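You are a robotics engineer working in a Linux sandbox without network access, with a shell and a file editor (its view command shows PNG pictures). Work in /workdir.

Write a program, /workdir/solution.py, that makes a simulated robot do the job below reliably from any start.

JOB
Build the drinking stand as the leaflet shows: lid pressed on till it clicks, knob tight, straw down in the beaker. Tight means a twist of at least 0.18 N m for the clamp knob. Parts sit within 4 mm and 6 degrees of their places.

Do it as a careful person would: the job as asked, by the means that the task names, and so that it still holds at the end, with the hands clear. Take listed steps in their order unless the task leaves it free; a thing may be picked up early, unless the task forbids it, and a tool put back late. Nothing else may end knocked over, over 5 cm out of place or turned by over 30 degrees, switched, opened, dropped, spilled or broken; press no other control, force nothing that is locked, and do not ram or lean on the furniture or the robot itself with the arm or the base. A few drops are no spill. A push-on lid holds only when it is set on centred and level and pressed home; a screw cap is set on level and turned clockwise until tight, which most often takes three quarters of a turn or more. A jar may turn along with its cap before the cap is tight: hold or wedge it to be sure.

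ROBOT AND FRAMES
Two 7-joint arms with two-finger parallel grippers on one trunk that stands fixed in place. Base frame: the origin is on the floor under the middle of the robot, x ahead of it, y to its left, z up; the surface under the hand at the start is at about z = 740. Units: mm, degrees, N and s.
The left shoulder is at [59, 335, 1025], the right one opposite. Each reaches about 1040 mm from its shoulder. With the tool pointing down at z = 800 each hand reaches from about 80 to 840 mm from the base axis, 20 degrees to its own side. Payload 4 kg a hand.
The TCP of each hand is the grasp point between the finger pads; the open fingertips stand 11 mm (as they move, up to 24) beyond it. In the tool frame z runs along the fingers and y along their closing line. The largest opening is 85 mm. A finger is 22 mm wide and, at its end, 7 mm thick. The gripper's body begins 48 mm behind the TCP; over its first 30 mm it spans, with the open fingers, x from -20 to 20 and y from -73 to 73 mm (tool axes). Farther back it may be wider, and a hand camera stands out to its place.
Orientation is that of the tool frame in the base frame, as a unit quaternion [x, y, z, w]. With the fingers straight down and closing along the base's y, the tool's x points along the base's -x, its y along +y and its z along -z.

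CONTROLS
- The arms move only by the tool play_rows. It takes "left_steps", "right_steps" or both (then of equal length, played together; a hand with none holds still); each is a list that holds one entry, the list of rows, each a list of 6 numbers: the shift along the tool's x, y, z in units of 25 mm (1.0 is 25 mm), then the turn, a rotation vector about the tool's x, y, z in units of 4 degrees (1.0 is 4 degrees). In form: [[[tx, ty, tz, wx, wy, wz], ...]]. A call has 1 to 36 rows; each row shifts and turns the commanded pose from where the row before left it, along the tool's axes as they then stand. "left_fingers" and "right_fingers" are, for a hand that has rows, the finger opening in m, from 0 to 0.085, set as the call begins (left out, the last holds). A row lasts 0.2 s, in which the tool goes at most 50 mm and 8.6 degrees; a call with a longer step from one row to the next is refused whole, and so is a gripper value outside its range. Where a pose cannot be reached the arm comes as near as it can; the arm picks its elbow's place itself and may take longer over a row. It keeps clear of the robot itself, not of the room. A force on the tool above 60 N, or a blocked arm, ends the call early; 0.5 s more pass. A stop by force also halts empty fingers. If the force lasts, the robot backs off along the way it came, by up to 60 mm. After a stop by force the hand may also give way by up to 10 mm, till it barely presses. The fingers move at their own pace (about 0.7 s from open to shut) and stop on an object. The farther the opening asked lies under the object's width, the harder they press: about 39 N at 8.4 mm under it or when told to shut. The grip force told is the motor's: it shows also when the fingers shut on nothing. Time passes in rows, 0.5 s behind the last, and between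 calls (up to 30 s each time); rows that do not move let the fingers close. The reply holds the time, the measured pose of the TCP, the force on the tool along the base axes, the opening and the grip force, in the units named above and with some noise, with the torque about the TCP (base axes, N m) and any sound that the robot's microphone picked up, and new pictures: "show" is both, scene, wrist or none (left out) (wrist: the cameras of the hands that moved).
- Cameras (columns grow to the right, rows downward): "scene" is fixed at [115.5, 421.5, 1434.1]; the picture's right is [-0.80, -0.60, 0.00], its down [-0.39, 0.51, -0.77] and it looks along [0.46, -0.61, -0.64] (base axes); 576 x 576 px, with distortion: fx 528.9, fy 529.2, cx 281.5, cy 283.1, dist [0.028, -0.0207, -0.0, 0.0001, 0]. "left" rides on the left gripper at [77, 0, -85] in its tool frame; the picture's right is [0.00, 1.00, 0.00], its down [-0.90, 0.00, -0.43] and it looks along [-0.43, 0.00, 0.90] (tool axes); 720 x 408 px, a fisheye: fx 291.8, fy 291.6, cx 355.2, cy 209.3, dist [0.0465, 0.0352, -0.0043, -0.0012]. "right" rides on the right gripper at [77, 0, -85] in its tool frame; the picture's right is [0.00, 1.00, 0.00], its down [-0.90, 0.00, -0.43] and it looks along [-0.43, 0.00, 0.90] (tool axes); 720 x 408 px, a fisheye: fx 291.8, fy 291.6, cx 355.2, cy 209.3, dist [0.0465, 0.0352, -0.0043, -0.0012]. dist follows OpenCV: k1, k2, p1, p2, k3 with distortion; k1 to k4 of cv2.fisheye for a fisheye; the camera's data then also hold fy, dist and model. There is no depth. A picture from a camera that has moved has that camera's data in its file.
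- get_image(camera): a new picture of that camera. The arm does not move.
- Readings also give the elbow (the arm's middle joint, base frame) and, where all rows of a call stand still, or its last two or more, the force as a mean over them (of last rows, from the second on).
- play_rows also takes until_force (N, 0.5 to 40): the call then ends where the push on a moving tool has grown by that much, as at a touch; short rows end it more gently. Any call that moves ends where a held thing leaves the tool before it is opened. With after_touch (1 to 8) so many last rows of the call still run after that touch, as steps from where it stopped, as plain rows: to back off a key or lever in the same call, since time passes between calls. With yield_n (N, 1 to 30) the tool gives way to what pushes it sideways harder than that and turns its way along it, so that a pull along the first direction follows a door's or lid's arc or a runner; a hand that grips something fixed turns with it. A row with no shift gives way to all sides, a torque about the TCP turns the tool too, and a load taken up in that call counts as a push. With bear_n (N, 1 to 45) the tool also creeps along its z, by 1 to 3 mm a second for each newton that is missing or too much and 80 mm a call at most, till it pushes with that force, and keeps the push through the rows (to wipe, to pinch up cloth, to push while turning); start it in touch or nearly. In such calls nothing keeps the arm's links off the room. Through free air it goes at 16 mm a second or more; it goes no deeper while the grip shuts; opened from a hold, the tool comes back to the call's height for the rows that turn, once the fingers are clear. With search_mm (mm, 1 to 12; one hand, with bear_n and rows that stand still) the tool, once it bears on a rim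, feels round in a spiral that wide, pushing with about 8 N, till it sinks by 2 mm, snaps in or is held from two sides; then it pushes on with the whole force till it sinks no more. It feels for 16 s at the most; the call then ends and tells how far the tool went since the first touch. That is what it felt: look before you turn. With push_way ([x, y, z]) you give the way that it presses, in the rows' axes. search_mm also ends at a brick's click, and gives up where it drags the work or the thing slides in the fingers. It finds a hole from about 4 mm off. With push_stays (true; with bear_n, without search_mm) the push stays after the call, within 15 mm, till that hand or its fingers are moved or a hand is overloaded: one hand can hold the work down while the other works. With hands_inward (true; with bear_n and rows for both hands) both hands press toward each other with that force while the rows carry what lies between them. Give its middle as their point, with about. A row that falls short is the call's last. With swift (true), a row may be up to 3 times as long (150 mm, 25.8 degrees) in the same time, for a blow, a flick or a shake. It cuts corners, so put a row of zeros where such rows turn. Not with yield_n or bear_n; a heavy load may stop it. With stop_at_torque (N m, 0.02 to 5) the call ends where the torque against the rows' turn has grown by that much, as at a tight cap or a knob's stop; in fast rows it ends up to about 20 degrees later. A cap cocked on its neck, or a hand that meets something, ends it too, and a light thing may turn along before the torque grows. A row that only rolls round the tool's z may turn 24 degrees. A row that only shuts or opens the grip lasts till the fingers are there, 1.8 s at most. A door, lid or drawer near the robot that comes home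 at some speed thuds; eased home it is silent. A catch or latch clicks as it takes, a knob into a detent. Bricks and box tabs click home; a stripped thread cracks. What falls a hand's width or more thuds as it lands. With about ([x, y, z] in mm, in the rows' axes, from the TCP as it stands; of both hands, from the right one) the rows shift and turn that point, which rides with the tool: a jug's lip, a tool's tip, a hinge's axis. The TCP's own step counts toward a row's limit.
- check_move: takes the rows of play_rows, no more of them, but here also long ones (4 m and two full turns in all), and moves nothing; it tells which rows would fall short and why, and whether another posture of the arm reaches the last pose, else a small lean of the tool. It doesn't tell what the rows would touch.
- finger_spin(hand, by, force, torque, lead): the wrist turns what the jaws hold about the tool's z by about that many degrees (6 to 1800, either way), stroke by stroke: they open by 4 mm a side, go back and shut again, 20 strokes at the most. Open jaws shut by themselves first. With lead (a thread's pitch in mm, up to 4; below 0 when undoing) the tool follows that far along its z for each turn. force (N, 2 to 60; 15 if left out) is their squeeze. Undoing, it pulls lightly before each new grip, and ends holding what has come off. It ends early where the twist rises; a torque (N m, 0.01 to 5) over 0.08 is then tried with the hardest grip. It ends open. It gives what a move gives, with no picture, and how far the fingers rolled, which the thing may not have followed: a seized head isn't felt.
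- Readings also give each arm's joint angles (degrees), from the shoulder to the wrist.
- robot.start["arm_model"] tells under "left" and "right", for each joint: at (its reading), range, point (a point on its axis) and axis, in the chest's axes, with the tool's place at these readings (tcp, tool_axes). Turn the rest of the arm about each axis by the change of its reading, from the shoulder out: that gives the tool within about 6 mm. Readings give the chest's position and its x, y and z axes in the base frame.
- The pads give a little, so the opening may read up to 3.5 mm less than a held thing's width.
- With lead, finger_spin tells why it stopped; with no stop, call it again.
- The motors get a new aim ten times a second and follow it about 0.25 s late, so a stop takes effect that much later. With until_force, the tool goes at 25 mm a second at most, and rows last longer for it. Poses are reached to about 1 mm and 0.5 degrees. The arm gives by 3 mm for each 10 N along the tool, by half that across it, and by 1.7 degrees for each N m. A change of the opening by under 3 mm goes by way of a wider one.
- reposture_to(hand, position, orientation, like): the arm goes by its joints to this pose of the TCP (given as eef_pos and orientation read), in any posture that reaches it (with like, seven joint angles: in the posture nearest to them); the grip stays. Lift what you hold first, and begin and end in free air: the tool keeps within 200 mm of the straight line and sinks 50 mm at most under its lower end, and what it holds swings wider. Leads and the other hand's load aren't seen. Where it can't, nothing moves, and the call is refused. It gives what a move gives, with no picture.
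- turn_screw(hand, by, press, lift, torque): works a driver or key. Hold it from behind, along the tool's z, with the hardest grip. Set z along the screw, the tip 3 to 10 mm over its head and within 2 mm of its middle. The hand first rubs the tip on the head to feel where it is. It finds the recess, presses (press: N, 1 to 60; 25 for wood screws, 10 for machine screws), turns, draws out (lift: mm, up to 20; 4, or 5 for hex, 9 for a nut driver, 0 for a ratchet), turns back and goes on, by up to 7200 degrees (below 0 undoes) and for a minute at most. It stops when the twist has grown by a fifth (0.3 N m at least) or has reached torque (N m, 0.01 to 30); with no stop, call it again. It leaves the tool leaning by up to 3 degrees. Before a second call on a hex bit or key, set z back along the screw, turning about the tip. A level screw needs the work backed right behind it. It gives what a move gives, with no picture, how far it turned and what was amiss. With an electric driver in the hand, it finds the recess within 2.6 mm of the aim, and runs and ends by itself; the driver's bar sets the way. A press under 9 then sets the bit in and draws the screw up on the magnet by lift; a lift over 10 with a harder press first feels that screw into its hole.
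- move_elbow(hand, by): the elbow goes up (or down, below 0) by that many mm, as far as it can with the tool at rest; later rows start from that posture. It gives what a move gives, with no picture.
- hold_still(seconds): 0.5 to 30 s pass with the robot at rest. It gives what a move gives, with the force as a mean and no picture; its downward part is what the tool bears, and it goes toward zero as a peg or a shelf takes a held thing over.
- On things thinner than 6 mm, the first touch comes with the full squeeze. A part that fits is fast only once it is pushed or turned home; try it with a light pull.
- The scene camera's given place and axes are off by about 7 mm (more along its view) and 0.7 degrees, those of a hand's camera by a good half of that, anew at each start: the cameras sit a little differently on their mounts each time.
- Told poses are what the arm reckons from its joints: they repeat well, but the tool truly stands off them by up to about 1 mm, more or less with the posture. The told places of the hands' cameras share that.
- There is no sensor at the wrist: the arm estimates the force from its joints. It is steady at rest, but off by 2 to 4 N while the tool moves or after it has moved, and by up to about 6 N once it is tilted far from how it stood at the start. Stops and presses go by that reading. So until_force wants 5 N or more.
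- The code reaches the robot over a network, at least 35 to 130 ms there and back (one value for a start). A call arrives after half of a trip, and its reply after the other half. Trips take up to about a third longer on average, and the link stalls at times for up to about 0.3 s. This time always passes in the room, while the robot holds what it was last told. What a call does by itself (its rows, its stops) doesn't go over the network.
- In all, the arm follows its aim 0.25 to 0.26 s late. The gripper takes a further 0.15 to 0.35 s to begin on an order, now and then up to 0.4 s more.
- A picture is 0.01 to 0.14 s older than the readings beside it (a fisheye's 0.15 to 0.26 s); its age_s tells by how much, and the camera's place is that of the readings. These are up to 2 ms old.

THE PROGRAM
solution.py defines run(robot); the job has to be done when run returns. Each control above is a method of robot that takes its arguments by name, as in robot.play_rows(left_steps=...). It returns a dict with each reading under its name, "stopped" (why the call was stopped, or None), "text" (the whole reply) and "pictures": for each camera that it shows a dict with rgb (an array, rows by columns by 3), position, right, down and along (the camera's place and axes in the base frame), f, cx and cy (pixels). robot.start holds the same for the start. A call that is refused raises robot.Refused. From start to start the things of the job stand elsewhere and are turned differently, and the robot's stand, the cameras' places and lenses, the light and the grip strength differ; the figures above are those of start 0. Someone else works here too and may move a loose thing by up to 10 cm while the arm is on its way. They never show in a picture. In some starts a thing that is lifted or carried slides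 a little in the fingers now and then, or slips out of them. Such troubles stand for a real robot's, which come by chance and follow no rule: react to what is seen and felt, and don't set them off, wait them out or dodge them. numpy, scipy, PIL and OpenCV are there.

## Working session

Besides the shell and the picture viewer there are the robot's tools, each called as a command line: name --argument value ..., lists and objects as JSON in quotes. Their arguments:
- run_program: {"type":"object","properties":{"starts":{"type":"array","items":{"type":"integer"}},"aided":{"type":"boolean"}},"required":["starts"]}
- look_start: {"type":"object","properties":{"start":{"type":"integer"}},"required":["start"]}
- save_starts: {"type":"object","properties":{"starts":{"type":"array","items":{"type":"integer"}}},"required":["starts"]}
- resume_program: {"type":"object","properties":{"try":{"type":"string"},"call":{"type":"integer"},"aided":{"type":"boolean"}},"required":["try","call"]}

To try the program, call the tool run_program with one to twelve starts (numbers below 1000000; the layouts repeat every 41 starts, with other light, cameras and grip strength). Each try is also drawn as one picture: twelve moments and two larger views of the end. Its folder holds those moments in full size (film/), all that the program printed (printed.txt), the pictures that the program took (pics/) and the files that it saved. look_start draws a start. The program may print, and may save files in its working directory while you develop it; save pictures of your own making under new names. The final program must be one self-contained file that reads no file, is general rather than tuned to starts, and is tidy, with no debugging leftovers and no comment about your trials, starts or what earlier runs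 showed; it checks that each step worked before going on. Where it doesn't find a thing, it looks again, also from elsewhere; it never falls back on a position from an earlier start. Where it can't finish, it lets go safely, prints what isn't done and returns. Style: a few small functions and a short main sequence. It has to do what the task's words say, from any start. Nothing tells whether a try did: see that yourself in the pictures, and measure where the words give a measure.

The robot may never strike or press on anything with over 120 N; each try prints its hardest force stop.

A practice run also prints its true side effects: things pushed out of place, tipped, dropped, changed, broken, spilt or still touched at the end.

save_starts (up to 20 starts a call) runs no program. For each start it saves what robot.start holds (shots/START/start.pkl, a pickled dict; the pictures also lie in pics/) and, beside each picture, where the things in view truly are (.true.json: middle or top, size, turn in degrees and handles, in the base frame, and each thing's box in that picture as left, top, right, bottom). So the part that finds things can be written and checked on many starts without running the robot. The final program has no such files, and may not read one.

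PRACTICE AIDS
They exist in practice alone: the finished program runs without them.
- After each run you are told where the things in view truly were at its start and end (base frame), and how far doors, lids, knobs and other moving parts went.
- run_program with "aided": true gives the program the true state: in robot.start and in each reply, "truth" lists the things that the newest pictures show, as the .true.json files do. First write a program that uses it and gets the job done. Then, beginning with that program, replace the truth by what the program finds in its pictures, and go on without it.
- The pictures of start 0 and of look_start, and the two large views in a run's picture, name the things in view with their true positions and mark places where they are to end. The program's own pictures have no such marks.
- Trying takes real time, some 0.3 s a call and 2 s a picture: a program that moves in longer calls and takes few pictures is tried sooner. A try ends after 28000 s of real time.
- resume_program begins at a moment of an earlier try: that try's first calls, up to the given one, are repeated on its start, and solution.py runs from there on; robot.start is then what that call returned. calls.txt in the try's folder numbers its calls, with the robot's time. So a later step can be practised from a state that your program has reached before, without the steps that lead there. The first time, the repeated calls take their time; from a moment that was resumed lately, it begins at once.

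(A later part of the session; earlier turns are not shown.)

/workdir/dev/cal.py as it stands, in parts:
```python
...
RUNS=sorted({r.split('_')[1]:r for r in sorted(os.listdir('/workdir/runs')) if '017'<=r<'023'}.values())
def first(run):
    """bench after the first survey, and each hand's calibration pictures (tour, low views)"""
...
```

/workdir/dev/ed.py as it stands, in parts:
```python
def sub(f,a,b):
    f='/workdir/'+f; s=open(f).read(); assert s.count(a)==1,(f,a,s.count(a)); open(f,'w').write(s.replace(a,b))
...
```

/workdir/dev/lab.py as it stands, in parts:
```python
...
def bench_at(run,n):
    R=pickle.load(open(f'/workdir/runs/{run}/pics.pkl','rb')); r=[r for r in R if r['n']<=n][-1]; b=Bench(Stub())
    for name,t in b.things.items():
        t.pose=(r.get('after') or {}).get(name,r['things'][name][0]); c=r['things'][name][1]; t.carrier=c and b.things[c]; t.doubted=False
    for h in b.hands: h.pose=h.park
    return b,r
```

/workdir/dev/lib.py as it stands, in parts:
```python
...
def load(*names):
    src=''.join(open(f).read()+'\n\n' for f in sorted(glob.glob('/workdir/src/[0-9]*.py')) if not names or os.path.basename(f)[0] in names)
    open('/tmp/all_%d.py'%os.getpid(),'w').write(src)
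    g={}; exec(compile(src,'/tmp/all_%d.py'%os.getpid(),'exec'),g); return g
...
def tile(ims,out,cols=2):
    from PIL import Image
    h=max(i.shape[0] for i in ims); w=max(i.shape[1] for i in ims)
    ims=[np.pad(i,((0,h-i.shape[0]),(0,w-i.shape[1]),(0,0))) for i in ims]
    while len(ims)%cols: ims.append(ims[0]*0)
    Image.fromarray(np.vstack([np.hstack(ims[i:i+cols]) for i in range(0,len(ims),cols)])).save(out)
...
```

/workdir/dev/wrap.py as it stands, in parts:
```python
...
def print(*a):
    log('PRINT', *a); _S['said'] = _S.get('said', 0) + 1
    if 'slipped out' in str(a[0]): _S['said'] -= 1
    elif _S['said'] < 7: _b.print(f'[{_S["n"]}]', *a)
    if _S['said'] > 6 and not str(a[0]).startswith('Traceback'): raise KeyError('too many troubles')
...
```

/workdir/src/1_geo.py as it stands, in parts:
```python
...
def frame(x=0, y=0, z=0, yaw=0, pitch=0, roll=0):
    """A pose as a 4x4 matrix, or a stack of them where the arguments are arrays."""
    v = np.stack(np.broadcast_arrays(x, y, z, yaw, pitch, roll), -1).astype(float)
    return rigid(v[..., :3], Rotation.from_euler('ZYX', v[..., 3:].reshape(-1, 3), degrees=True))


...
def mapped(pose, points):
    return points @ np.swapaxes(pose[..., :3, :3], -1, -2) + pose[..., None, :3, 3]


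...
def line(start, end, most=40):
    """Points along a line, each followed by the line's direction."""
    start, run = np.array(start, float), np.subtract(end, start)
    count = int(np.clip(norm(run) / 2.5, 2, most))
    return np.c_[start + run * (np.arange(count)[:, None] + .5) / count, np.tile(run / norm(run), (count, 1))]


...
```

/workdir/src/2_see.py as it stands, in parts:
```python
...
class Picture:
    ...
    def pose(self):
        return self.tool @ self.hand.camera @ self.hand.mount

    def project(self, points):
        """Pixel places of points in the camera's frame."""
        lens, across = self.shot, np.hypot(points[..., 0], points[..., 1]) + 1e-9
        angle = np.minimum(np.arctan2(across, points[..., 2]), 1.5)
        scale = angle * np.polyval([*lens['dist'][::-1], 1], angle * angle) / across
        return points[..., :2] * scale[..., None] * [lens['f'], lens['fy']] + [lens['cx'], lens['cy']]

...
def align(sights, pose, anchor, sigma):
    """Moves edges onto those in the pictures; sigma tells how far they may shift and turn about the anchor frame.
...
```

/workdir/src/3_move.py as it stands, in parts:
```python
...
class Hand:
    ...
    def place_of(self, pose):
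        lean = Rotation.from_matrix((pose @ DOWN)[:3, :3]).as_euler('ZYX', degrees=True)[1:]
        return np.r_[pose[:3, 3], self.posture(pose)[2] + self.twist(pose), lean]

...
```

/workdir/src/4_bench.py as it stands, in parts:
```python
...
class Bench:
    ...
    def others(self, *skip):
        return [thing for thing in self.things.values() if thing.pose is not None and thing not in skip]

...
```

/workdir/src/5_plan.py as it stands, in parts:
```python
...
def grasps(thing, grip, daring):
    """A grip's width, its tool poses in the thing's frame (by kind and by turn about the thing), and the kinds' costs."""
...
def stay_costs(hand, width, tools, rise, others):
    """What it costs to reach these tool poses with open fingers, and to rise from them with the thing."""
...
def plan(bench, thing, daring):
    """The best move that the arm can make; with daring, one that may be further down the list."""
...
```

```bash
cd /workdir && cat dev/cal.py; cat /tmp/s.py; ls -la /tmp/*.pkl; cat dev/lab.py dev/lib.py dev/ed.py; ls dev runs; diff -r dev/src_020 src | head -150
```

```text
import sys; sys.path.insert(0,"/workdir/dev")
from lab import *
import re
NOM=Bench(Stub()).hands[0].camera.copy(); NOM[:3,3]=[77,0,-85]
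RUNS=sorted({r.split('_')[1]:r for r in sorted(os.listdir('/workdir/runs')) if '017'<=r<'023'}.values())
def first(run):
    """bench after the first survey, and each hand's calibration pictures (tour, low views)"""
    L=open(f'/workdir/runs/{run}/log.txt').read(); ends=[int(n) for n in re.findall(r'\[(\d+)\] mount',L)]
    R=pickle.load(open(f'/workdir/runs/{run}/pics.pkl','rb')); b,_=bench_at(run,ends[-1]); out={}
    for h in b.hands:
        rs=[r for r in R if r['side']==h.side and r['n']<=ends[-1]]; ns=[r['n'] for r in rs if r['n']<=ends[0] or r['pose'][2,3]<1040]
        P=[p for r,p in replay(g,run,ns)]; h.camera=NOM; h.old=rs[-1]['mount']; h.mount=np.eye(4); h.table_colour=P[0].hand.table_colour
        for p in P: p.hand=h
        out[h]=P
    return b,out
def marks(b): return [b.things[n] for n in ('block','base','ring','beaker','lid','guide')]
import sys; sys.path.insert(0,"/workdir/dev")
from cal import *
old=pickle.load(open('/tmp/mounts.pkl','rb')); store={}; ALL={k:[] for k in ('orig','rigid','fing')}
for run in RUNS:
    b,PP=first(run); R=pickle.load(open(f'/workdir/runs/{run}/pics.pkl','rb'))
    for h,P in PP.items():
        calibrate(h,P[:3],marks(b),b.others()); m1=h.mount; calibrate(h,P,marks(b),b.others()); store[run,h.side]=h.mount
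        fe=np.array([finger_error(p)[:,0] for p in P]); line_=f'{run} {h.side[0]} {gap(m1,h.mount)[:3]} fe {abs(fe).max(0)}'
        # error of things seen from near by, against the truth
        rs=[r for r in R if r['side']==h.side and 'after' in r and not r['held'] and r['pose'][2,3]<960][:14]; E={k:[] for k in ALL}
        for r,p in replay(g,run,[r['n'] for r in rs]):
            cam=p.hand.camera
            for name in ('ring','guide','spacer','knob','beaker','base','block'):
                t=b.things[name]; T=r['after'][name]
                if T is None or not level(T) or name not in r['truth'] or norm(mapped(T,t.middle)[0,:2]-r['pose'][:2,3])>120: continue
                for k,(c,m) in dict(orig=(cam,r['mount']),rigid=(NOM,old[run,h.side]),fing=(NOM,store[run,h.side])).items():
                    p.hand.camera,p.hand.mount=c,m; f=refine(t,T,[p],[],FLAT)
                    if f.support>.4: E[k].append((mapped(f.pose,t.middle)[0]-r['truth'][name]['centre'])[:2].tolist()+[f.support])
        for k in E:
            e=np.array(E[k]).reshape(-1,3)
            if len(e)>3: ALL[k].append([*(e[:,:2].std(0)),*abs(e[:,:2].mean(0)),e[:,2].mean()])
        print(line_,flush=True)
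for k in ALL: a=np.array(ALL[k]); print(k,'std xy, |mean| xy, support',np.round(a.mean(0),3).tolist(),a.max(0))
pickle.dump(store,open('/tmp/mounts2.pkl','wb'))
-rw-r--r-- 1 agent agent 5974 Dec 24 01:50 /tmp/mounts.pkl
-rw-r--r-- 1 agent agent 5974 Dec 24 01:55 /tmp/mounts2.pkl
import sys; sys.path.insert(0,'/workdir/dev')
from lib import *
g=load(); globals().update(g)
class Stub:
    start=pickle.load(open('/workdir/shots/3/start.pkl','rb'))
    class Refused(Exception): pass
    def check_move(s,**k): return {'text':''}
def bench_at(run,n):
    R=pickle.load(open(f'/workdir/runs/{run}/pics.pkl','rb')); r=[r for r in R if r['n']<=n][-1]; b=Bench(Stub())
    for name,t in b.things.items():
        t.pose=(r.get('after') or {}).get(name,r['things'][name][0]); c=r['things'][name][1]; t.carrier=c and b.things[c]; t.doubted=False
    for h in b.hands: h.pose=h.park
    return b,r
import sys,pickle,glob,json,time,os
import numpy as np
np.set_printoptions(suppress=True,linewidth=200,precision=2)
def load(*names):
    src=''.join(open(f).read()+'\n\n' for f in sorted(glob.glob('/workdir/src/[0-9]*.py')) if not names or os.path.basename(f)[0] in names)
    open('/tmp/all_%d.py'%os.getpid(),'w').write(src)
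    g={}; exec(compile(src,'/tmp/all_%d.py'%os.getpid(),'exec'),g); return g
NAMES={'stand base':'base','parts block':'block','square post':'post','steel straw':'straw','beaker ring':'ring','spacer tube':'spacer','straw guide':'guide','clamp knob':'knob','slim beaker':'beaker','beaker lid':'lid','leaflet':'leaflet'}
def true_poses(g,truth):
    frame=g['frame']; out={}
    for t in truth:
        n=NAMES.get(t['name'])
        if not n: continue
        if n=='leaflet' and t['centre'][1]>400: continue
        off={'base':-50,'ring':-49,'guide':-37.2}.get(n,0)
        out[n]=frame(*t['centre'][:2],t['foot_top_z'][0],t['yaw'])@frame(off)
        if n=='leaflet': out[n]=out[n]@frame(0,-29,133,90,-63)
    return out
class FakeHand:
    def __init__(s): s.mount=np.eye(4); s.table_colour=None
def survey(g,s,keep=(0,1,2,4,5,6)):
    D=pickle.load(open(f'/workdir/runs/014_start{s}/survey.pkl','rb')); H={'left':FakeHand(),'right':FakeHand()}; P=[]
    for i in keep:
        d=D[i]; h=H[d['side']]; r=d['reply']; h.opening=r[d['side']+'_opening']
        h.pose=g['rigid'](r[d['side']+'_eef_pos'],g['Rotation'].from_quat(r[d['side']+'_orientation'])); P.append(g['Picture'](d['pic'],h))
    return H,P,true_poses(g,[t for d in D for t in d['truth']])
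def overlay(g,pic,items,others=(),sc=2,crop=None):
    import cv2
    im=pic.shot['rgb'].copy(); im[~pic.free,2]=np.maximum(im[~pic.free,2],110); im=cv2.resize(im,None,fx=sc,fy=sc,interpolation=cv2.INTER_CUBIC)
    for th,T in items:
        e=g['outline'](th,T,pic,others)
        for p in pic.project(g['mapped'](np.linalg.inv(pic.pose)@T,e[:,:3])):
            u,v=np.round((p+.5)*sc-.5).astype(int); im[v:v+1+(sc>1),u:u+1+(sc>1)]=(255,0,255)
    return im if crop is None else im[crop[1]*sc:crop[3]*sc,crop[0]*sc:crop[2]*sc]
def tile(ims,out,cols=2):
    from PIL import Image
    h=max(i.shape[0] for i in ims); w=max(i.shape[1] for i in ims)
    ims=[np.pad(i,((0,h-i.shape[0]),(0,w-i.shape[1]),(0,0))) for i in ims]
    while len(ims)%cols: ims.append(ims[0]*0)
    Image.fromarray(np.vstack([np.hstack(ims[i:i+cols]) for i in range(0,len(ims),cols)])).save(out)
def replay(g,run,ns=None,maps=True):
    """Pictures of a run, rebuilt: list of (record, Picture)."""
    from PIL import Image
    R=pickle.load(open(f'/workdir/runs/{run}/pics.pkl','rb')); fs=[f for f in sorted(glob.glob(f'/workdir/runs/{run}/pics/*.png'),key=lambda f:int(os.path.basename(f).split('_')[0])) if '/000_' not in f and "scene" not in f]; out=[]
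    for r,f in zip(R,fs):
        if ns is not None and r['n'] not in ns: continue
        h=FakeHand(); h.pose,h.opening,h.mount,h.table_colour,h.side=r['pose'],r['opening'],r['mount'],r['colour'],r['side']
        s=r['shot']; h.camera=np.linalg.inv(r['pose'])@g['rigid'](s['position'],g['Rotation'].from_matrix(np.transpose([s['right'],s['down'],s['along']]))) if r.get('camera') is None else r['camera']
        r['file']=f; out.append((r,g['Picture'](dict(r['shot'],rgb=np.array(Image.open(f).convert('RGB'))),h)))
        if not maps: out[-1][1].maps=np.broadcast_to(np.float32(0),out[-1][1].maps.shape)
    return out
def sub(f,a,b):
    f='/workdir/'+f; s=open(f).read(); assert s.count(a)==1,(f,a,s.count(a)); open(f,'w').write(s.replace(a,b))
def swap(f,start,end,new):
    f='/workdir/'+f; s=open(f).read(); a=s.index(start); b=s.index(end,a+1) if end else len(s); open(f,'w').write(s[:a]+new+s[b:])
dev:
L
base0.py
cal.py
dims.py
ed.py
explore_last.py
fallen.py
geo0.py
lab.py
lib.py
m1.py
m2.py
m3.py
mont.py
reinspect.py
show.py
slides.py
src_020
wrap.py
x1.npy
x1_0.001.npy
x1_2.npy

runs:
002_start1
003_start1
004_start1
005_start1
006_start1
007_start0
008_start0
009_start0
010_start0
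011_start0
012_start0
013_start0
014_start0
014_start1
014_start2
014_start3
014_start4
014_start5
014_start6
014_start7
014_start8
014_start9
015_start3
016_start3
017_start3
018_start0
018_start1
018_start2
018_start4
019_start0
019_start1
019_start2
019_start4
020_start0
020_start1
020_start5
020_start6
020_start7
020_start8
021_start10
021_start11
021_start12
021_start9
022_start13
022_start14
022_start15
022_start16
diff -r dev/src_020/1_geo.py src/1_geo.py
20a21
> # Steel mirrors the table or, as a glint, the ceiling.
27c28
<     'glint': [(-.2, .02), (-.45, -.1), (-.55, 1.2)]}
---
>     'glint': [(-.2, .02), (-.45, -.1), (-.3, 1.2)]}
129,130c130,132
<     turns: how many ways it fits, turned about its z (0: round). grips: (x, z, width) of places to hold it.
<     rests: the pitches at which it can rest on the table. seat: its (x, z) on the base.
---
>     turns: how many ways it fits, turned about its z (0: round).
>     rests: the pitches at which it can be on the table; the second is the halfway step from upside down.
>     grips: (x, z, width, cost) of places to hold it. seat: its (x, z) on the base.
164,165c166,167
<     def colours(self, points, lying):
<         """The colour of the solid nearest to each point; steel mirrors the table when upright, else the ceiling."""
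---
>     def colours(self, points):
>         """The colour of the solid nearest to each point."""
167,168c169
<         names = ['glint' if lying and s.colour == 'steel' else s.colour for s in solids]
<         return np.array([list(COLOURS).index(name) for name in names])[np.argmin([distance([s], points) for s in solids], 0)]
---
>         return np.array([list(COLOURS).index(s.colour) for s in solids])[np.argmin([distance([s], points) for s in solids], 0)]
179a181,185
>     def righted(self, pose):
>         """The pose, turned over if it is upside down and the thing looks the same either way up."""
>         flip = pose[2, 2] < 0 and self.name in ('ring', 'spacer', 'guide')
>         return pose @ frame(z=2 * self.middle[2], roll=180) if flip else pose
> 
195c201
<               4, [92], [(0, 126, 16), (0, 100, 16), (0, 138, 16)], (0, 13), 25, 'base'),
---
>               4, [92, 0], [(0, 126, 16, 0), (0, 138, 16, 2), (0, 100, 16, 1)], (0, 13), 25, 'base'),
198c204
<               1, [0], [(22, 9, 12), (26, 9, 12), (29, 9, 12), (33, 9, 12)], (0, 44), 142, 'post'),
---
>               1, [0], [(22, 9, 12, 0), (26, 9, 12, 1), (29, 9, 12, 2), (33, 9, 12, 3)], (0, 44), 142, 'post'),
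200c206
<               4, [0, 90], [(0, 81, 24), (0, 70, 24)], (0, 60), 126, 'post'),
---
>               4, [0, 90], [(0, 81, 24, 0), (0, 70, 24, 1)], (0, 60), 126, 'post'),
202c208
<               0, [0, 88], [(0, 92, 57)], (78, 12), 48, 'base'),
---
>               0, [0, 88, 180], [(0, 92, 57, 0), (0, 25, 51, 25)], (78, 12), 48, 'base'),
205c211
<               0, [0], [(0, 19.5, 22)], (78, 117), 8, 'beaker'),
---
>               0, [0, 65, 146, 180], [(0, 19.5, 22, 0), (0, 8.7, 64, 30)], (78, 117), 8, 'beaker'),
209c215
<               1, [0], [(33, 9, 12), (42, 9, 12)], (0, 160), 26, 'post'),
---
>               1, [0], [(33, 9, 12, 0), (42, 9, 12, 1)], (0, 160), 26, 'post'),
211c217
<               0, [0, 90], [(0, 24, 34)], (0, 182), 6, 'post'),
---
>               0, [0, 90, 180], [(0, 24, 34, 0), (0, 4, 24, 25), (0, 18.5, 34, 3)], (0, 182), 6, 'post'),
214c220
<               0, [90], [(0, 208, 11)], (78, 16), 160, 'guide')]}
---
>               0, [90], [(0, 208, 11, 0)], (78, 16), 160, 'guide')]}
diff -r dev/src_020/2_see.py src/2_see.py
7,9c7
<         self.shot, self.hand = shot, hand
<         axes = np.transpose([shot['right'], shot['down'], shot['along']])
<         self.told = rigid(shot['position'], Rotation.from_matrix(axes))
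---
>         self.shot, self.hand, self.tool, self.opening = shot, hand, hand.pose, hand.opening
20a19
>         self.maps[-2] = self.maps[-2:].max(0)
24c23
<         return self.told @ self.hand.mount
---
>         return self.tool @ self.hand.camera @ self.hand.mount
41c40
<         balls = hand_balls(self.hand.opening, 16)
---
>         balls = hand_balls(self.opening, 16)
43c42
<         centres = mapped(inv(self.pose) @ self.hand.pose, balls[:, :3])
---
>         centres = mapped(inv(self.pose) @ self.tool, balls[:, :3])
83,86c82,84
< def evidence(thing, poses, pictures, count, others=()):
<     """For each pose: how much the thing's colours show on it rather than around it."""
<     points = np.vstack([thing.skin[:count], thing.halo[:count]])
<     colours, agree, seen = thing.colours(points, poses[..., 2, 2].mean() < .5), 0, 0
---
> def showing(colours, points, pictures, others=()):
>     """For each point: in how many pictures it has its colour, and in how many it is in view."""
>     agree, seen = 0, 0
88c86
<         u, v, free = picture.pixels(mapped(inv(picture.pose) @ poses, points))
---
>         u, v, free = picture.pixels(mapped(inv(picture.pose), points))
90c88
<             free = free & ~covered(mapped(poses, points), picture, others)
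---
>             free = free & ~covered(points, picture, others)
91a90,96
>     return agree, seen
> 
> 
> def evidence(thing, poses, pictures, count, others=()):
>     """For each pose: how much the thing's colours show on it rather than around it."""
>     points = np.vstack([thing.skin[:count], thing.halo[:count]])
>     agree, seen = showing(thing.colours(points), mapped(poses, points), pictures, others)
105c110
< def search(thing, pictures, others, anchor, local, span, count):
---
> def search(thing, pictures, others, anchor, local, span, count, shifts=None):
112a118,119
>     if shifts is not None:
>         steps[:, :3] = random.choice(shifts, count)
126a134,146
> def search_space(thing, pictures, others, centre):
>     """Poses of a thing that may lie in any way near a centre, with one of its grips on a spot of its colour."""
>     span, grip = [200, 200, 110, 180, 180, 180], np.array([[thing.grips[-1][0], 0, thing.grips[-1][1]]])
>     anchor = frame(*centre, TABLE + span[2])
>     shifts = random.uniform(-1, 1, (400000, 3)) * span[:3]
>     agree, seen = showing(thing.colours(grip), mapped(anchor, shifts), pictures)
>     shifts = shifts[np.argsort(-agree / (seen + 1))[:8000]]
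>     for other in others:
>         shifts = shifts[distance(other.bulk, mapped(inv(other.pose) @ anchor, shifts)) > 5]
>     return [thing.righted(pose) for most in (30, 200, 1500)
>             for pose in search(thing, pictures, others, anchor, frame(*-grip[0]), span, 24000, shifts[:most])]
> 
> 
151,155c171,172
< Fit = namedtuple('Fit', 'pose score support seen drift')
< 
< 
< def refine(thing, pose, pictures, others, sigma, anchor=None):
<     """Fits the thing's edges to the pictures; sigma tells how far it may shift and turn about the anchor frame.
---
> def align(sights, pose, anchor, sigma):
>     """Moves edges onto those in the pictures; sigma tells how far they may shift and turn about the anchor frame.
157c174
<     The fit's drift is how the result would change with a nudge of the camera.
---
>     Returns the pose, the share of edge points that then fit, and how the result drifts with a nudge of the camera.
159,163d175
<     anchor = frame(*mapped(pose, thing.middle)[0]) if anchor is None else anchor
<     sights = [(picture, outline(thing, pose, picture, others)) for picture in pictures]
<     sights = [(picture, edges) for picture, edges in sights if len(edges) > 10]
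<     if not sights:
<         return Fit(pose, 0, 0, 0, None)
177a190,203
```

```bash
cd /workdir && cat > /tmp/f.py <<'E'
import sys; sys.path.insert(0,"/workdir/dev")
from cal import *
import cv2
old=pickle.load(open('/tmp/mounts.pkl','rb')); ims=[]
edges = np.vstack([edge for y in (-42.5, 42.5) for edge in (
        line((7, y, 7.7), (-7, y, 7.7)), line((-10.6, y, 4), (-10.6, y, -16)),
        line((11, 1.04 * y, 7.7), (11, 1.13 * y, 7.7)), line((11, 1.12 * y, 7.7), (11, 1.05 * y, 7.7)))])
for run in RUNS[:3]:
    b,PP=first(run)
    for h,P in PP.items():
        h.mount=old[run,h.side]
        p=P[0]
        starts = [p.tool @ frame(*shift) for shift in product((-3, 0, 3), repeat=3)]
        fits = [align([(p, edges)], s, s, [5, 5, 5, .01, .01, .2]) for s in starts]
        seen=[]
        for f in sorted(fits,key=lambda f:-f[1]):
            e=(inv(p.tool)@f[0])[:3,3]
            if all(norm(e-s)>.7 for s,_ in seen): seen.append((e,f))
        print(run,h.side,[(e.round(1).tolist(),round(f[1],2)) for e,f in seen[:4]])
        sc=6
        im=cv2.resize(np.clip(255*(p.shot['rgb']/255.)**.6,0,255).astype(np.uint8),None,fx=sc,fy=sc,interpolation=cv2.INTER_CUBIC)
        for (e,f),c in zip(seen[:2],[(255,0,255),(0,255,0)]):
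            for q in p.project(mapped(inv(p.pose)@f[0],edges[:,:3])):
                u,v=np.round((q+.5)*sc-.5).astype(int); im[v-1:v+2,u-1:u+2]=c
        q=p.project(mapped(inv(p.pose)@p.tool,np.array([[0,42.5,0.]])))[0].astype(int)
        ims.append(im[(q[1]-45)*sc:(q[1]+55)*sc,(q[0]-35)*sc:(q[0]+55)*sc])
tile(ims,'/tmp/m.png',3)
E
python3 /tmp/f.py
```

```text
017_start3 left [([-1.4, 1.1, 4.3], np.float64(0.56)), ([-1.4, 1.2, 0.9], np.float64(0.52)), ([-1.5, 1.3, -2.7], np.float64(0.37)), ([4.6, -1.8, -1.7], np.float64(0.35))]
017_start3 right [([0.3, 0.6, 2.9], np.float64(0.59)), ([0.3, 0.6, -0.6], np.float64(0.55)), ([-1.1, 1.3, 1.4], np.float64(0.47)), ([-5.8, -2.5, 8.4], np.float64(0.45))]
019_start2 left [([0.5, 0.1, -1.2], np.float64(0.61)), ([0.5, 0.1, 2.0], np.float64(0.59)), ([-0.8, -0.5, 0.5], np.float64(0.52)), ([0.5, 0.2, -1.9], np.float64(0.39))]
019_start2 right [([0.5, 0.4, 2.4], np.float64(0.63)), ([0.5, 0.3, -1.1], np.float64(0.54)), ([-0.9, -0.4, 0.8], np.float64(0.47)), ([-0.9, 1.1, 0.9], np.float64(0.46))]
019_start4 left [([0.0, 0.2, 2.6], np.float64(0.6)), ([0.0, 0.2, -0.7], np.float64(0.57)), ([-1.2, 0.8, 1.2], np.float64(0.48)), ([-1.2, -0.5, 1.1], np.float64(0.47))]
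019_start4 right [([0.5, 0.5, 2.2], np.float64(0.59)), ([0.5, 0.6, -1.4], np.float64(0.54)), ([-1.2, -0.2, 1.0], np.float64(0.47)), ([-6.0, -2.2, 8.2], np.float64(0.35))]
```

View /tmp/m.png

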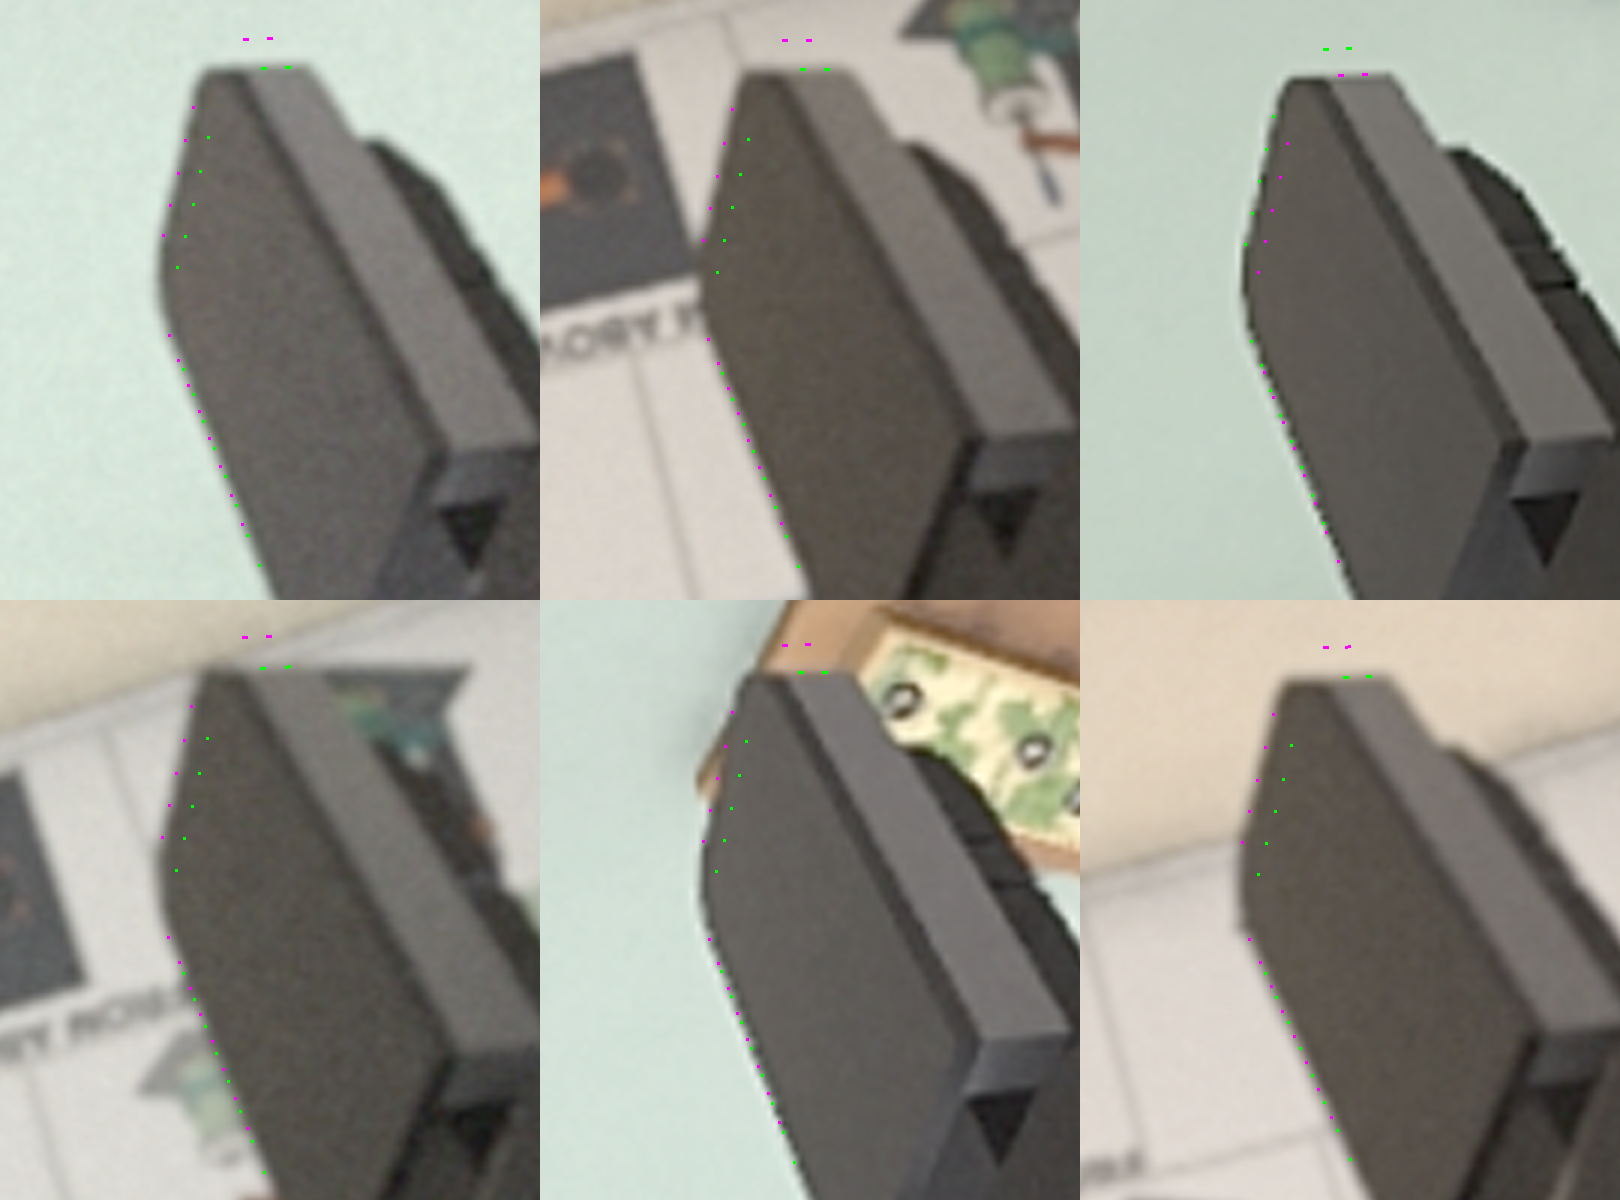

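```bash
cd /workdir && sed -i 's/line((7, y, 7.7), (-7, y, 7.7))/line((7, y, 11.1), (-7, y, 11.1))/' /tmp/f.py && sed -i 's/RUNS\[:3\]/RUNS[3:6]/' /tmp/f.py && python3 /tmp/f.py
```

```text
020_start0 left [([-0.7, -0.2, 0.9], np.float64(0.76)), ([-0.8, -0.2, -2.0], np.float64(0.44)), ([2.2, -1.8, -3.2], np.float64(0.43)), ([2.3, 1.4, -3.1], np.float64(0.42))]
020_start0 right [([-0.7, -0.8, -0.7], np.float64(0.77)), ([2.3, -2.3, -4.9], np.float64(0.41)), ([-3.3, 0.4, -3.6], np.float64(0.39)), ([3.7, 1.5, -6.7], np.float64(0.37))]
020_start1 left [([0.2, 0.1, -0.6], np.float64(0.73)), ([-1.4, 1.0, 1.5], np.float64(0.48)), ([2.7, -1.2, -3.9], np.float64(0.47)), ([0.2, 0.1, 4.3], np.float64(0.43))]
020_start1 right [([-1.6, 1.3, 2.9], np.float64(0.75)), ([2.7, 3.5, -3.0], np.float64(0.41)), ([2.7, -0.8, -2.9], np.float64(0.39)), ([4.3, -1.5, -5.2], np.float64(0.34))]
020_start5 left [([0.3, 0.3, -1.1], np.float64(0.76)), ([-1.2, 1.2, 0.9], np.float64(0.52)), ([-5.7, 3.6, 5.5], np.float64(0.51)), ([-2.0, 1.6, 1.9], np.float64(0.47))]
020_start5 right [([-0.0, 0.2, 0.1], np.float64(0.75)), ([1.0, 0.8, -1.4], np.float64(0.58)), ([1.1, -0.4, -1.4], np.float64(0.53)), ([-1.4, 0.9, 1.9], np.float64(0.49))]
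```

View /tmp/m.png

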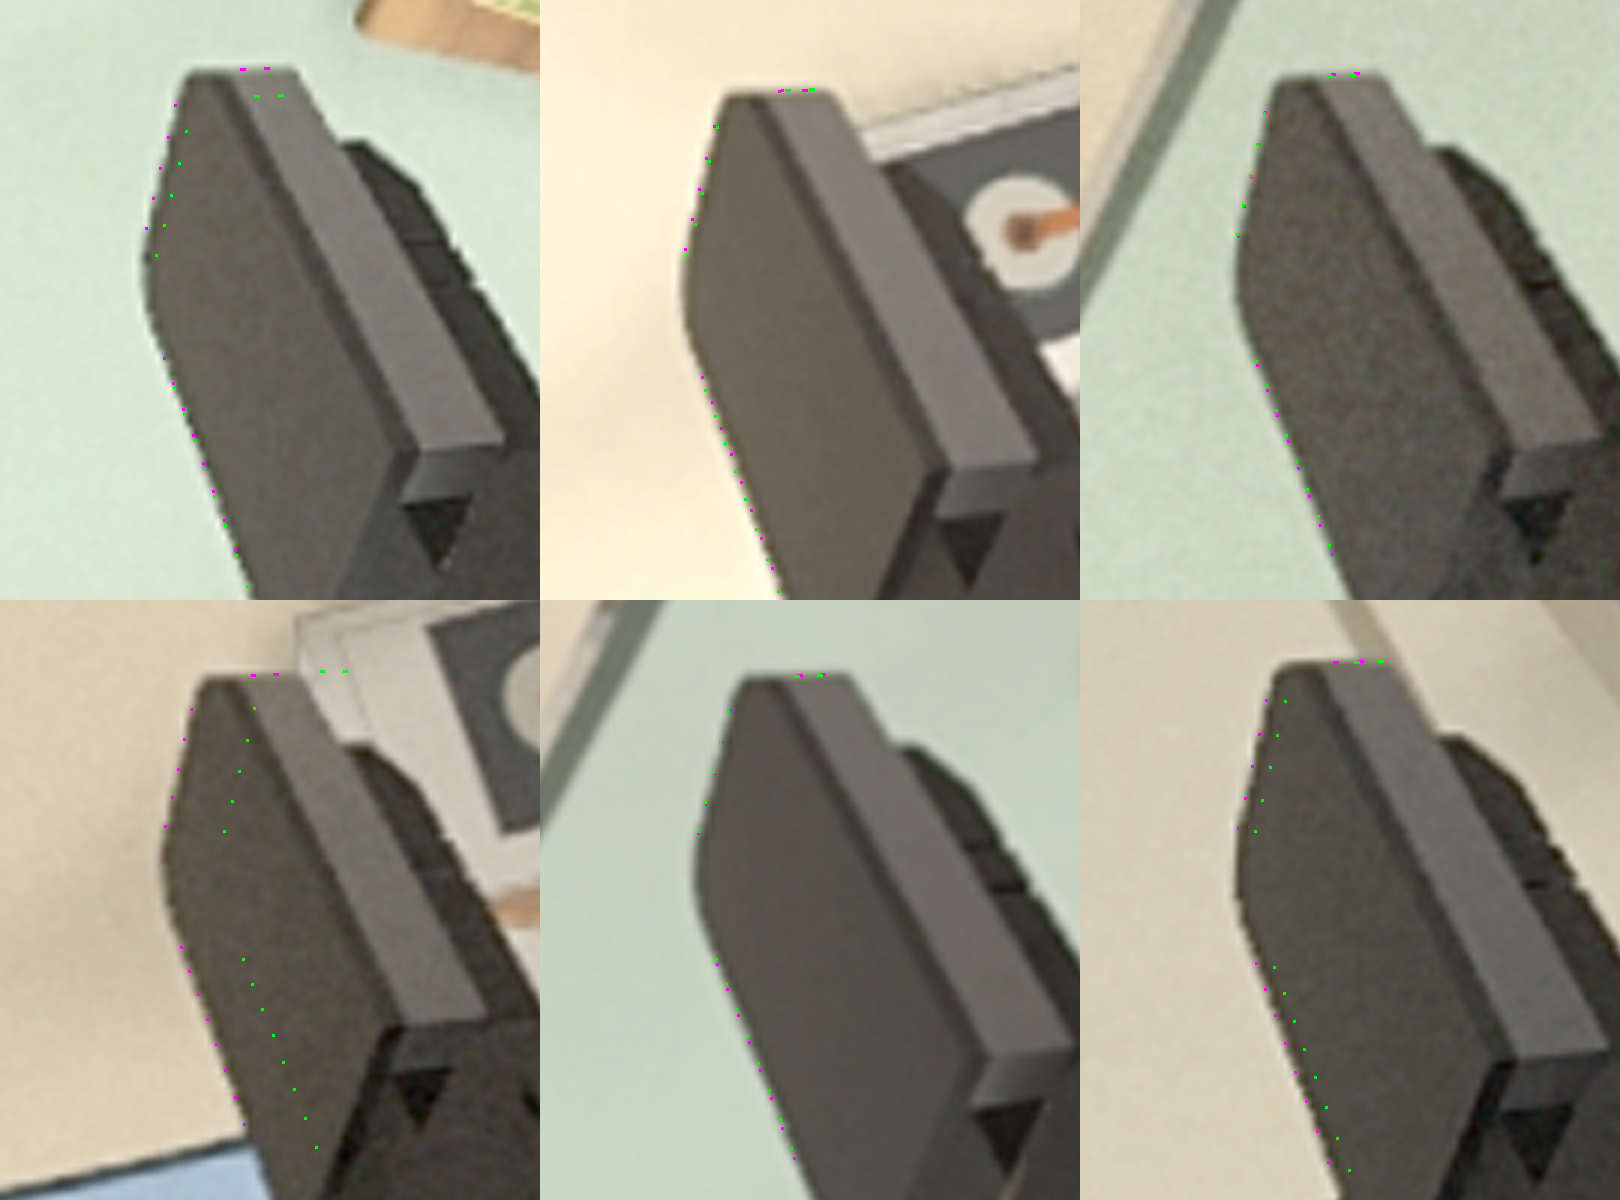

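```bash
cd /workdir && python3 - <<'E'
import sys; sys.path.insert(0,'dev')
from ed import *
sub('src/2_see.py','line((7, y, 7.7), (-7, y, 7.7))','line((7, y, 11.1), (-7, y, 11.1))')
E
python3 /tmp/s.py 2>&1 | tail -42
```

```text
017_start3 l [ 1.03  0.11 -0.16] fe [0.28 0.3  0.42]
017_start3 r [ 0.23 -0.07 -0.01] fe [0.09 0.11 0.13]
019_start2 l [ 0.11 -0.05 -0.04] fe [0.15 0.03 0.09]
019_start2 r [ 0.38  0.27 -0.12] fe [0.09 0.06 0.21]
019_start4 l [ 0.12  0.12 -0.04] fe [0.07 0.04 0.17]
019_start4 r [ 0.03 -0.02 -0.08] fe [0.08 0.16 0.18]
020_start0 l [-0.04  0.02  0.03] fe [0.09 0.05 0.08]
020_start0 r [-0.11  0.02 -0.04] fe [0.05 0.07 0.13]
020_start1 l [ 0.21 -0.02  0.04] fe [0.08 0.07 0.12]
020_start1 r [-0.15  0.07  0.02] fe [0.13 0.03 0.11]
020_start5 l [ 0.1  -0.02  0.02] fe [0.07 0.12 0.08]
020_start5 r [-0.22 -0.    0.02] fe [0.1  0.07 0.09]
020_start6 l [ 0.11 -0.1  -0.01] fe [0.17 0.06 0.13]
020_start6 r [ 0.29  0.1  -0.01] fe [0.1  0.15 0.08]
020_start7 l [-0.13  0.06 -0.02] fe [0.02 0.03 0.06]
020_start7 r [-0.02  0.03 -0.05] fe [0.03 0.04 0.13]
020_start8 l [ 0.03 -0.04 -0.03] fe [0.08 0.06 0.07]
020_start8 r [ 0.04  0.03 -0.03] fe [0.09 0.09 0.11]
021_start10 l [ 0.12 -0.08  0.02] fe [0.05 0.15 0.12]
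021_start10 r [-0.11 -0.02 -0.07] fe [0.11 0.06 0.16]
021_start11 l [ 0.4  -0.01 -0.04] fe [0.32 0.1  0.14]
021_start11 r [-0.15 -0.03  0.1 ] fe [0.04 0.06 0.15]
021_start12 l [ 0.34 -0.08  0.  ] fe [0.13 0.12 0.12]
021_start12 r [ 0.19  0.14 -0.08] fe [0.1  0.05 0.11]
021_start9 l [ 0.14 -0.07  0.06] fe [0.06 0.06 0.1 ]
021_start9 r [ 0.05  0.02 -0.04] fe [0.05 0.09 0.2 ]
022_start13 l [ 0.25  0.02 -0.1 ] fe [0.06 0.05 0.22]
022_start13 r [ 0.23  0.05 -0.01] fe [0.08 0.03 0.09]
022_start14 l [ 0.17 -0.05  0.01] fe [0.02 0.03 0.04]
022_start14 r [ 0.37  0.21 -0.07] fe [0.05 0.1  0.21]
022_start15 l [-0.06  0.06 -0.05] fe [0.06 0.06 0.13]
022_start15 r [ 0.72  0.09 -0.04] fe [0.04 0.12 0.17]
022_start16 l [-0.25  0.16 -0.11] fe [0.1  0.05 0.26]
022_start16 r [-0.1   0.04 -0.01] fe [0.06 0.03 0.11]
orig std xy, |mean| xy, support [0.436, 0.511, 0.432, 0.663, 0.668] [0.82 0.97 1.25 1.84 0.72]
rigid std xy, |mean| xy, support [0.518, 0.486, 0.312, 0.47, 0.659] [1.51 0.76 1.17 2.01 0.74]
fing std xy, |mean| xy, support [0.363, 0.461, 0.233, 0.294, 0.672] [0.74 0.91 0.62 1.06 0.75]
```

```bash
cd /workdir && cat dev/L; dev/L 022_start13 860 1000 | cut -c1-260 | head -90
```

```text
#!/bin/bash
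# L run from to [filter-out regex]
awk -F'[][]' -v a=$2 -v b=$3 '$2>=a && $2<=b' /workdir/runs/$1/log.txt | grep -vE "${4:-^$}" | sed -e 's/stopped in row [0-9]* ([a-z]* hand): the force on the tool //' -e 's/changed by as much.*cmd//' -e 's/changed by as much[^[]*/TOUCH /' -e 's/  */ /g' | cut -c1-${5:-170}
[861] at right [ 714. -292. 1027. -154. 10. 0.] J [-14. 50. -48. 45. 33. 85. 9.] tw 10
[862] see straw 0.82/0.49 n118 ERR [ 2.4 2.1 -0.3] 
[862] see block 1.32/0.90 n190 ERR [ 0.9 2.1 -0.1] yaw 0.7 
[865] at right [ 729. -289. 962. -153. 9. -0.] J [-14. 55. -47. 48. 35. 79. 8.] tw 9
[866] see straw 1.02/0.57 n124 ERR [ 1.7 1.1 -0.3] 
[866] see block 1.28/0.70 n194 ERR [ 0.7 1.5 -0.1] yaw 0.7 
[869] FORCED DROP straw [ 726.8 -290.1 1001.3]
[871] LANDED straw ([614.0, -298.0, 761.0], 99)
[871] PRINT Trouble: the straw slipped out.
[874] reposture_to right [ 349.8 -470.2 1099.9] op 0.0 F [1.4, 0.8, 0.7] []
[877] at left [ 445. 453. 1063. 33. 0. 0.] J [-65. 44. -96. 87. 44. 97. 120.] tw -135
[881] at left [ 447. 155. 1062. 92. -0. 0.] J [-17. 30. -68. 83. 28. 86. 38.] tw -36
[885] at left [ 634. 286. 1059. 191. -0. 0.] J [ -9. 42. -36. 48. 23. 95. -27.] tw 31
[887] reposture_to left [ 349.8 470. 1099.6] op 85.2 F [0.5, 0.1, -0.1] []
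[890] at right [ 539. -375. 1060. -13. 0. -0.] J [-42. 50. -90. 72. 51. 102. 133.] tw 149
[894] at right [ 505. -109. 1061. -102. -0. -0.] J [ -4. 38. -62. 68. 33. 91. 27.] tw 29
[898] at right [ 652. -384. 1052. -208. -0. -0.] J [-17. 45. -34. 43. 24. 96. -34.] tw -37
[899] find leaflet DOUBT None None None 1.01/0.54 0.68/0.28 0.79/0.40 1.03/0.56 n456
[899] find block None [ 729. -252.2 740. ] [-0. -0. 1.] 0.95/0.64 0.95/0.64 0.57/0.39 0.95/0.64 n884
[899] find base None [610. -36.2 740. ] [-0. 0. 1.] 1.06/0.58 n1558
[899] find straw None [ 722.7 -294.5 776.3] [-1. -0. -0.1] 0.25/0.14 0.14/0.11 0.06/0.04 0.66/0.10 0.67/0.09 n239
[902] at right [ 613. -296. 829. -190. 0. 0.] J [-15. 51. -36. 80. 32. 60. -37.] tw -40
[906] at right [ 612. -295. 830. -105. 0. -0.] J [-23. 58. -54. 79. 48. 67. 38.] tw 45
[910] at right [ 612. -295. 830. -20. 0. 0.] J [-27. 65. -69. 79. 60. 76. 116.] tw 130
[911] find straw None [ 722.1 -297.1 780.7] [-1. -0. -0.2] 0.26/0.15 0.12/0.09 0.08/0.05 1.02/0.50 0.80/0.15 n239
[914] reposture_to right [ 349.9 -470.3 1099.8] op 85.2 F [2.0, 0.2, 0.1] []
[915] PLAN straw right cost 58 onto guide take [ 509.6 -297.7 768.6 -0.3 -19. 1.6] put [ 599.8 -134.1 967.8 -119.8 80. -0. ]
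[918] at right [ 489. -300. 830. -0. -19. 1.] J [-43. 54. -76. 125. 87. 54. 97.] tw 132
[919] see straw 1.36/0.65 n143 ERR [-1.9 -0.5 1.6] tilt99 
[922] at right [ 509. -299. 768. -0. -19. 2.] J [-39. 62. -68. 124. 99. 53. 92.] tw 133
[923] see straw 1.33/0.65 n116 ERR [-3.4 -0.6 1.1] tilt99 
[929] at right [ 602. -133. 1159. -121. 80. -1.] J [-56. 60. -93. 107. -2. 12. 63.] tw 32
[930] see straw held 1.40/0.70 1.43/0.75 1.41/0.66 1.35/0.63 1.11/0.57 n92 ERR [ 1.3 -2.2 4.2] tilt1 slid 0.9
[930] see guide 0.59/0.34 n28 ERR [0.4 3.3 0. ] yaw 0.2 
[930] see base 0.54/0.48 0.46/0.43 0.00/0.00 0.00/0.00 0.57/0.54 n13 ERR [0. 3.6 0. ] yaw 0.1 
[932] at right [ 599. -134. 1139. -121. 80. -1.] J [-56. 63. -93. 109. -0. 9. 65.] tw 32
[933] see straw held 1.35/0.67 1.35/0.70 1.30/0.60 1.25/0.57 1.13/0.58 n98 ERR [ 1.4 -2.7 3.7] tilt1 slid 0.4
[933] see guide 0.71/0.39 n31 ERR [1.5 3.3 0. ] yaw 1.3 
[933] see base 0.54/0.51 0.53/0.44 0.53/0.47 0.89/0.51 0.63/0.25 n13 ERR [0. 3.6 0. ] yaw 0.1 
[935] play_rows right [ 601.3 -133.4 1129.2] op 0.0 F [-0.3, 0.0, 0.0] TOUCH []
[935] PRINT Trouble: the straw slipped out.
[936] play_rows right [ 601.3 -133.5 1129.3] op 32.8 F [0.1, 0.3, 0.0] ['heard: thud']
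[938] reposture_to right [ 349.6 -470.1 1100.2] op 32.8 F [0.6, 0.7, -0.2] []
[941] at left [ 507. 93. 1067. 103. -0. 0.] J [ -0. 37. -58. 66. 31. 92. 27.] tw -28
[945] at left [ 630. 360. 1056. 204. -0. 0.] J [-16. 41. -33. 50. 21. 94. -32.] tw 37
[947] reposture_to left [ 350.3 470.4 1100. ] op 85.2 F [0.5, 0.8, 0.7] []
[950] at right [ 536. -324. 1068. -15. -0. 0.] J [-36. 47. -88. 72. 49. 101. 126.] tw 141
[954] at right [ 514. -100. 1062. -111. -0. -0.] J [ -1. 38. -59. 65. 32. 92. 20.] tw 21
[958] at right [ 677. -356. 1055. -190. 0. -0.] J [-12. 50. -36. 33. 27. 101. -18.] tw -19
[959] find leaflet DOUBT None None None 0.59/0.24 1.06/0.54 1.05/0.54 n120
[959] find block None [ 728.9 -252.3 740. ] [-0. -0. 1.] 1.05/0.65 1.05/0.65 1.05/0.65 n882
[959] find base None [609.6 -36.5 740. ] [-0. 0. 1.] 1.03/0.57 0.46/0.12 0.40/0.09 0.37/0.10 0.45/0.13 n1427
[959] find straw None [ 702.1 -105.1 738.4] [0.3 0.9 0.1] 0.31/0.19 0.12/0.06 0.14/0.06 0.74/0.09 0.80/0.19 n306
[959] find straw None [ 700.5 -104.2 745.9] [0.3 0.9 0. ] 0.29/0.18 0.12/0.06 0.14/0.06 1.05/0.59 0.74/0.12 n301
[960] reposture_to right [ 350.1 -469.5 1100.1] op 85.2 F [0.9, 0.7, -0.1] []
[961] PLAN straw right cost 118 onto None take [ 762.5 81.2 768.7 -107.3 30.4 3. ] put [ 445. -119. 766.8 -96.5 30. 0. ]
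[964] at right [ 749. 52. 827. -107. 31. 3.] J [ 5. 73. -53. 47. 35. 50. 38.] tw 37
[965] see straw 0.84/0.37 1.33/0.63 1.33/0.64 n100 ERR [2.3 2.8 1.3] tilt89 
[965] PRINT Trouble: the straw is not where it was.
[968] reposture_to right [ 349.7 -470.1 1100.4] op 32.5 F [1.3, 0.0, 0.0] []
[968] PRINT Trouble: no way to bring the straw to the stand.
[968] PRINT Trouble: no way to bring the straw to the stand.
[968] PRINT Trouble: no way to bring the straw to the stand.
[968] PRINT Trouble: no way to bring the straw to the stand.
```

```bash
cd /workdir && cat > /tmp/t.py <<'E'
import sys; sys.path.insert(0,"/workdir/dev")
from lab import *
b,r=bench_at('022_start13',966)
t=b.things['straw']; print(t.pose, r['things']['straw'][0], r['truth']['straw'])
print({n:(x.pose is not None and x.pose[:3,3]) for n,x in b.things.items()})
for d in (0,4,8):
    try: m=plan(b,t,d); print(m.cost,m.onto and m.onto.name,m.hand.place_of(t.pose@m.grasp))
    except Trouble as e: print(e)
ch=[grasps(t,g_,0) for g_ in t.grips]
for h in b.hands:
    w,poses,costs=ch[0]
    c=stay_costs(h,w,t.pose@poses,50,b.others(t)); print(h.side,np.isfinite(c).sum(), c.min())
E
python3 /tmp/t.py; python3 dev/show.py 022_start13 965,933 1.3
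```

```text
[[   0.01   -0.94    0.33  704.7 ]
 [  -0.1     0.32    0.94 -104.24]
 [  -0.99   -0.05   -0.09  756.72]
 [   0.      0.      0.      1.  ]] [[   0.05   -0.95    0.32  700.48]
 [  -0.01    0.32    0.95 -104.17]
 [  -1.     -0.05    0.01  745.86]
 [   0.      0.      0.      1.  ]] {'name': 'steel straw', 'centre': [739.0, -2.0, 745.0], 'size': [11.0, 11.0, 225.0], 'yaw': 162.0, 'tilt': 89, 'foot_top_z': [736.0, 753.0]}
{'leaflet': False, 'block': array([ 728.88, -252.25,  740.  ]), 'base': array([609.57, -36.45, 740.  ]), 'post': array([608.92, -38.17, 753.  ]), 'ring': array([609.05, -36.26, 784.  ]), 'spacer': array([609.8 , -37.52, 800.  ]), 'beaker': array([ 610.07, -111.54,  752.01]), 'lid': array([ 610.51, -112.11,  857.01]), 'guide': array([610.28, -37.8 , 900.  ]), 'knob': array([608.9 , -38.23, 922.  ]), 'straw': array([ 704.7 , -104.24,  756.72])}
no way to bring the straw to the stand
no way to bring the straw to the stand
no way to bring the straw to the stand
left 0 inf
right 0 infTraceback (most recent call last):
  File "/workdir/dev/show.py", line 5, in <module>
    run=sys.argv[1]; ns=[int(x) for x in sys.argv[2].split(',')]; sc=int(sys.argv[3]) if len(sys.argv)>3 else 1
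                                                                     ~~~^^^^^^^^^^^^^
ValueError: invalid literal for int() with base 10: '1.3'
```

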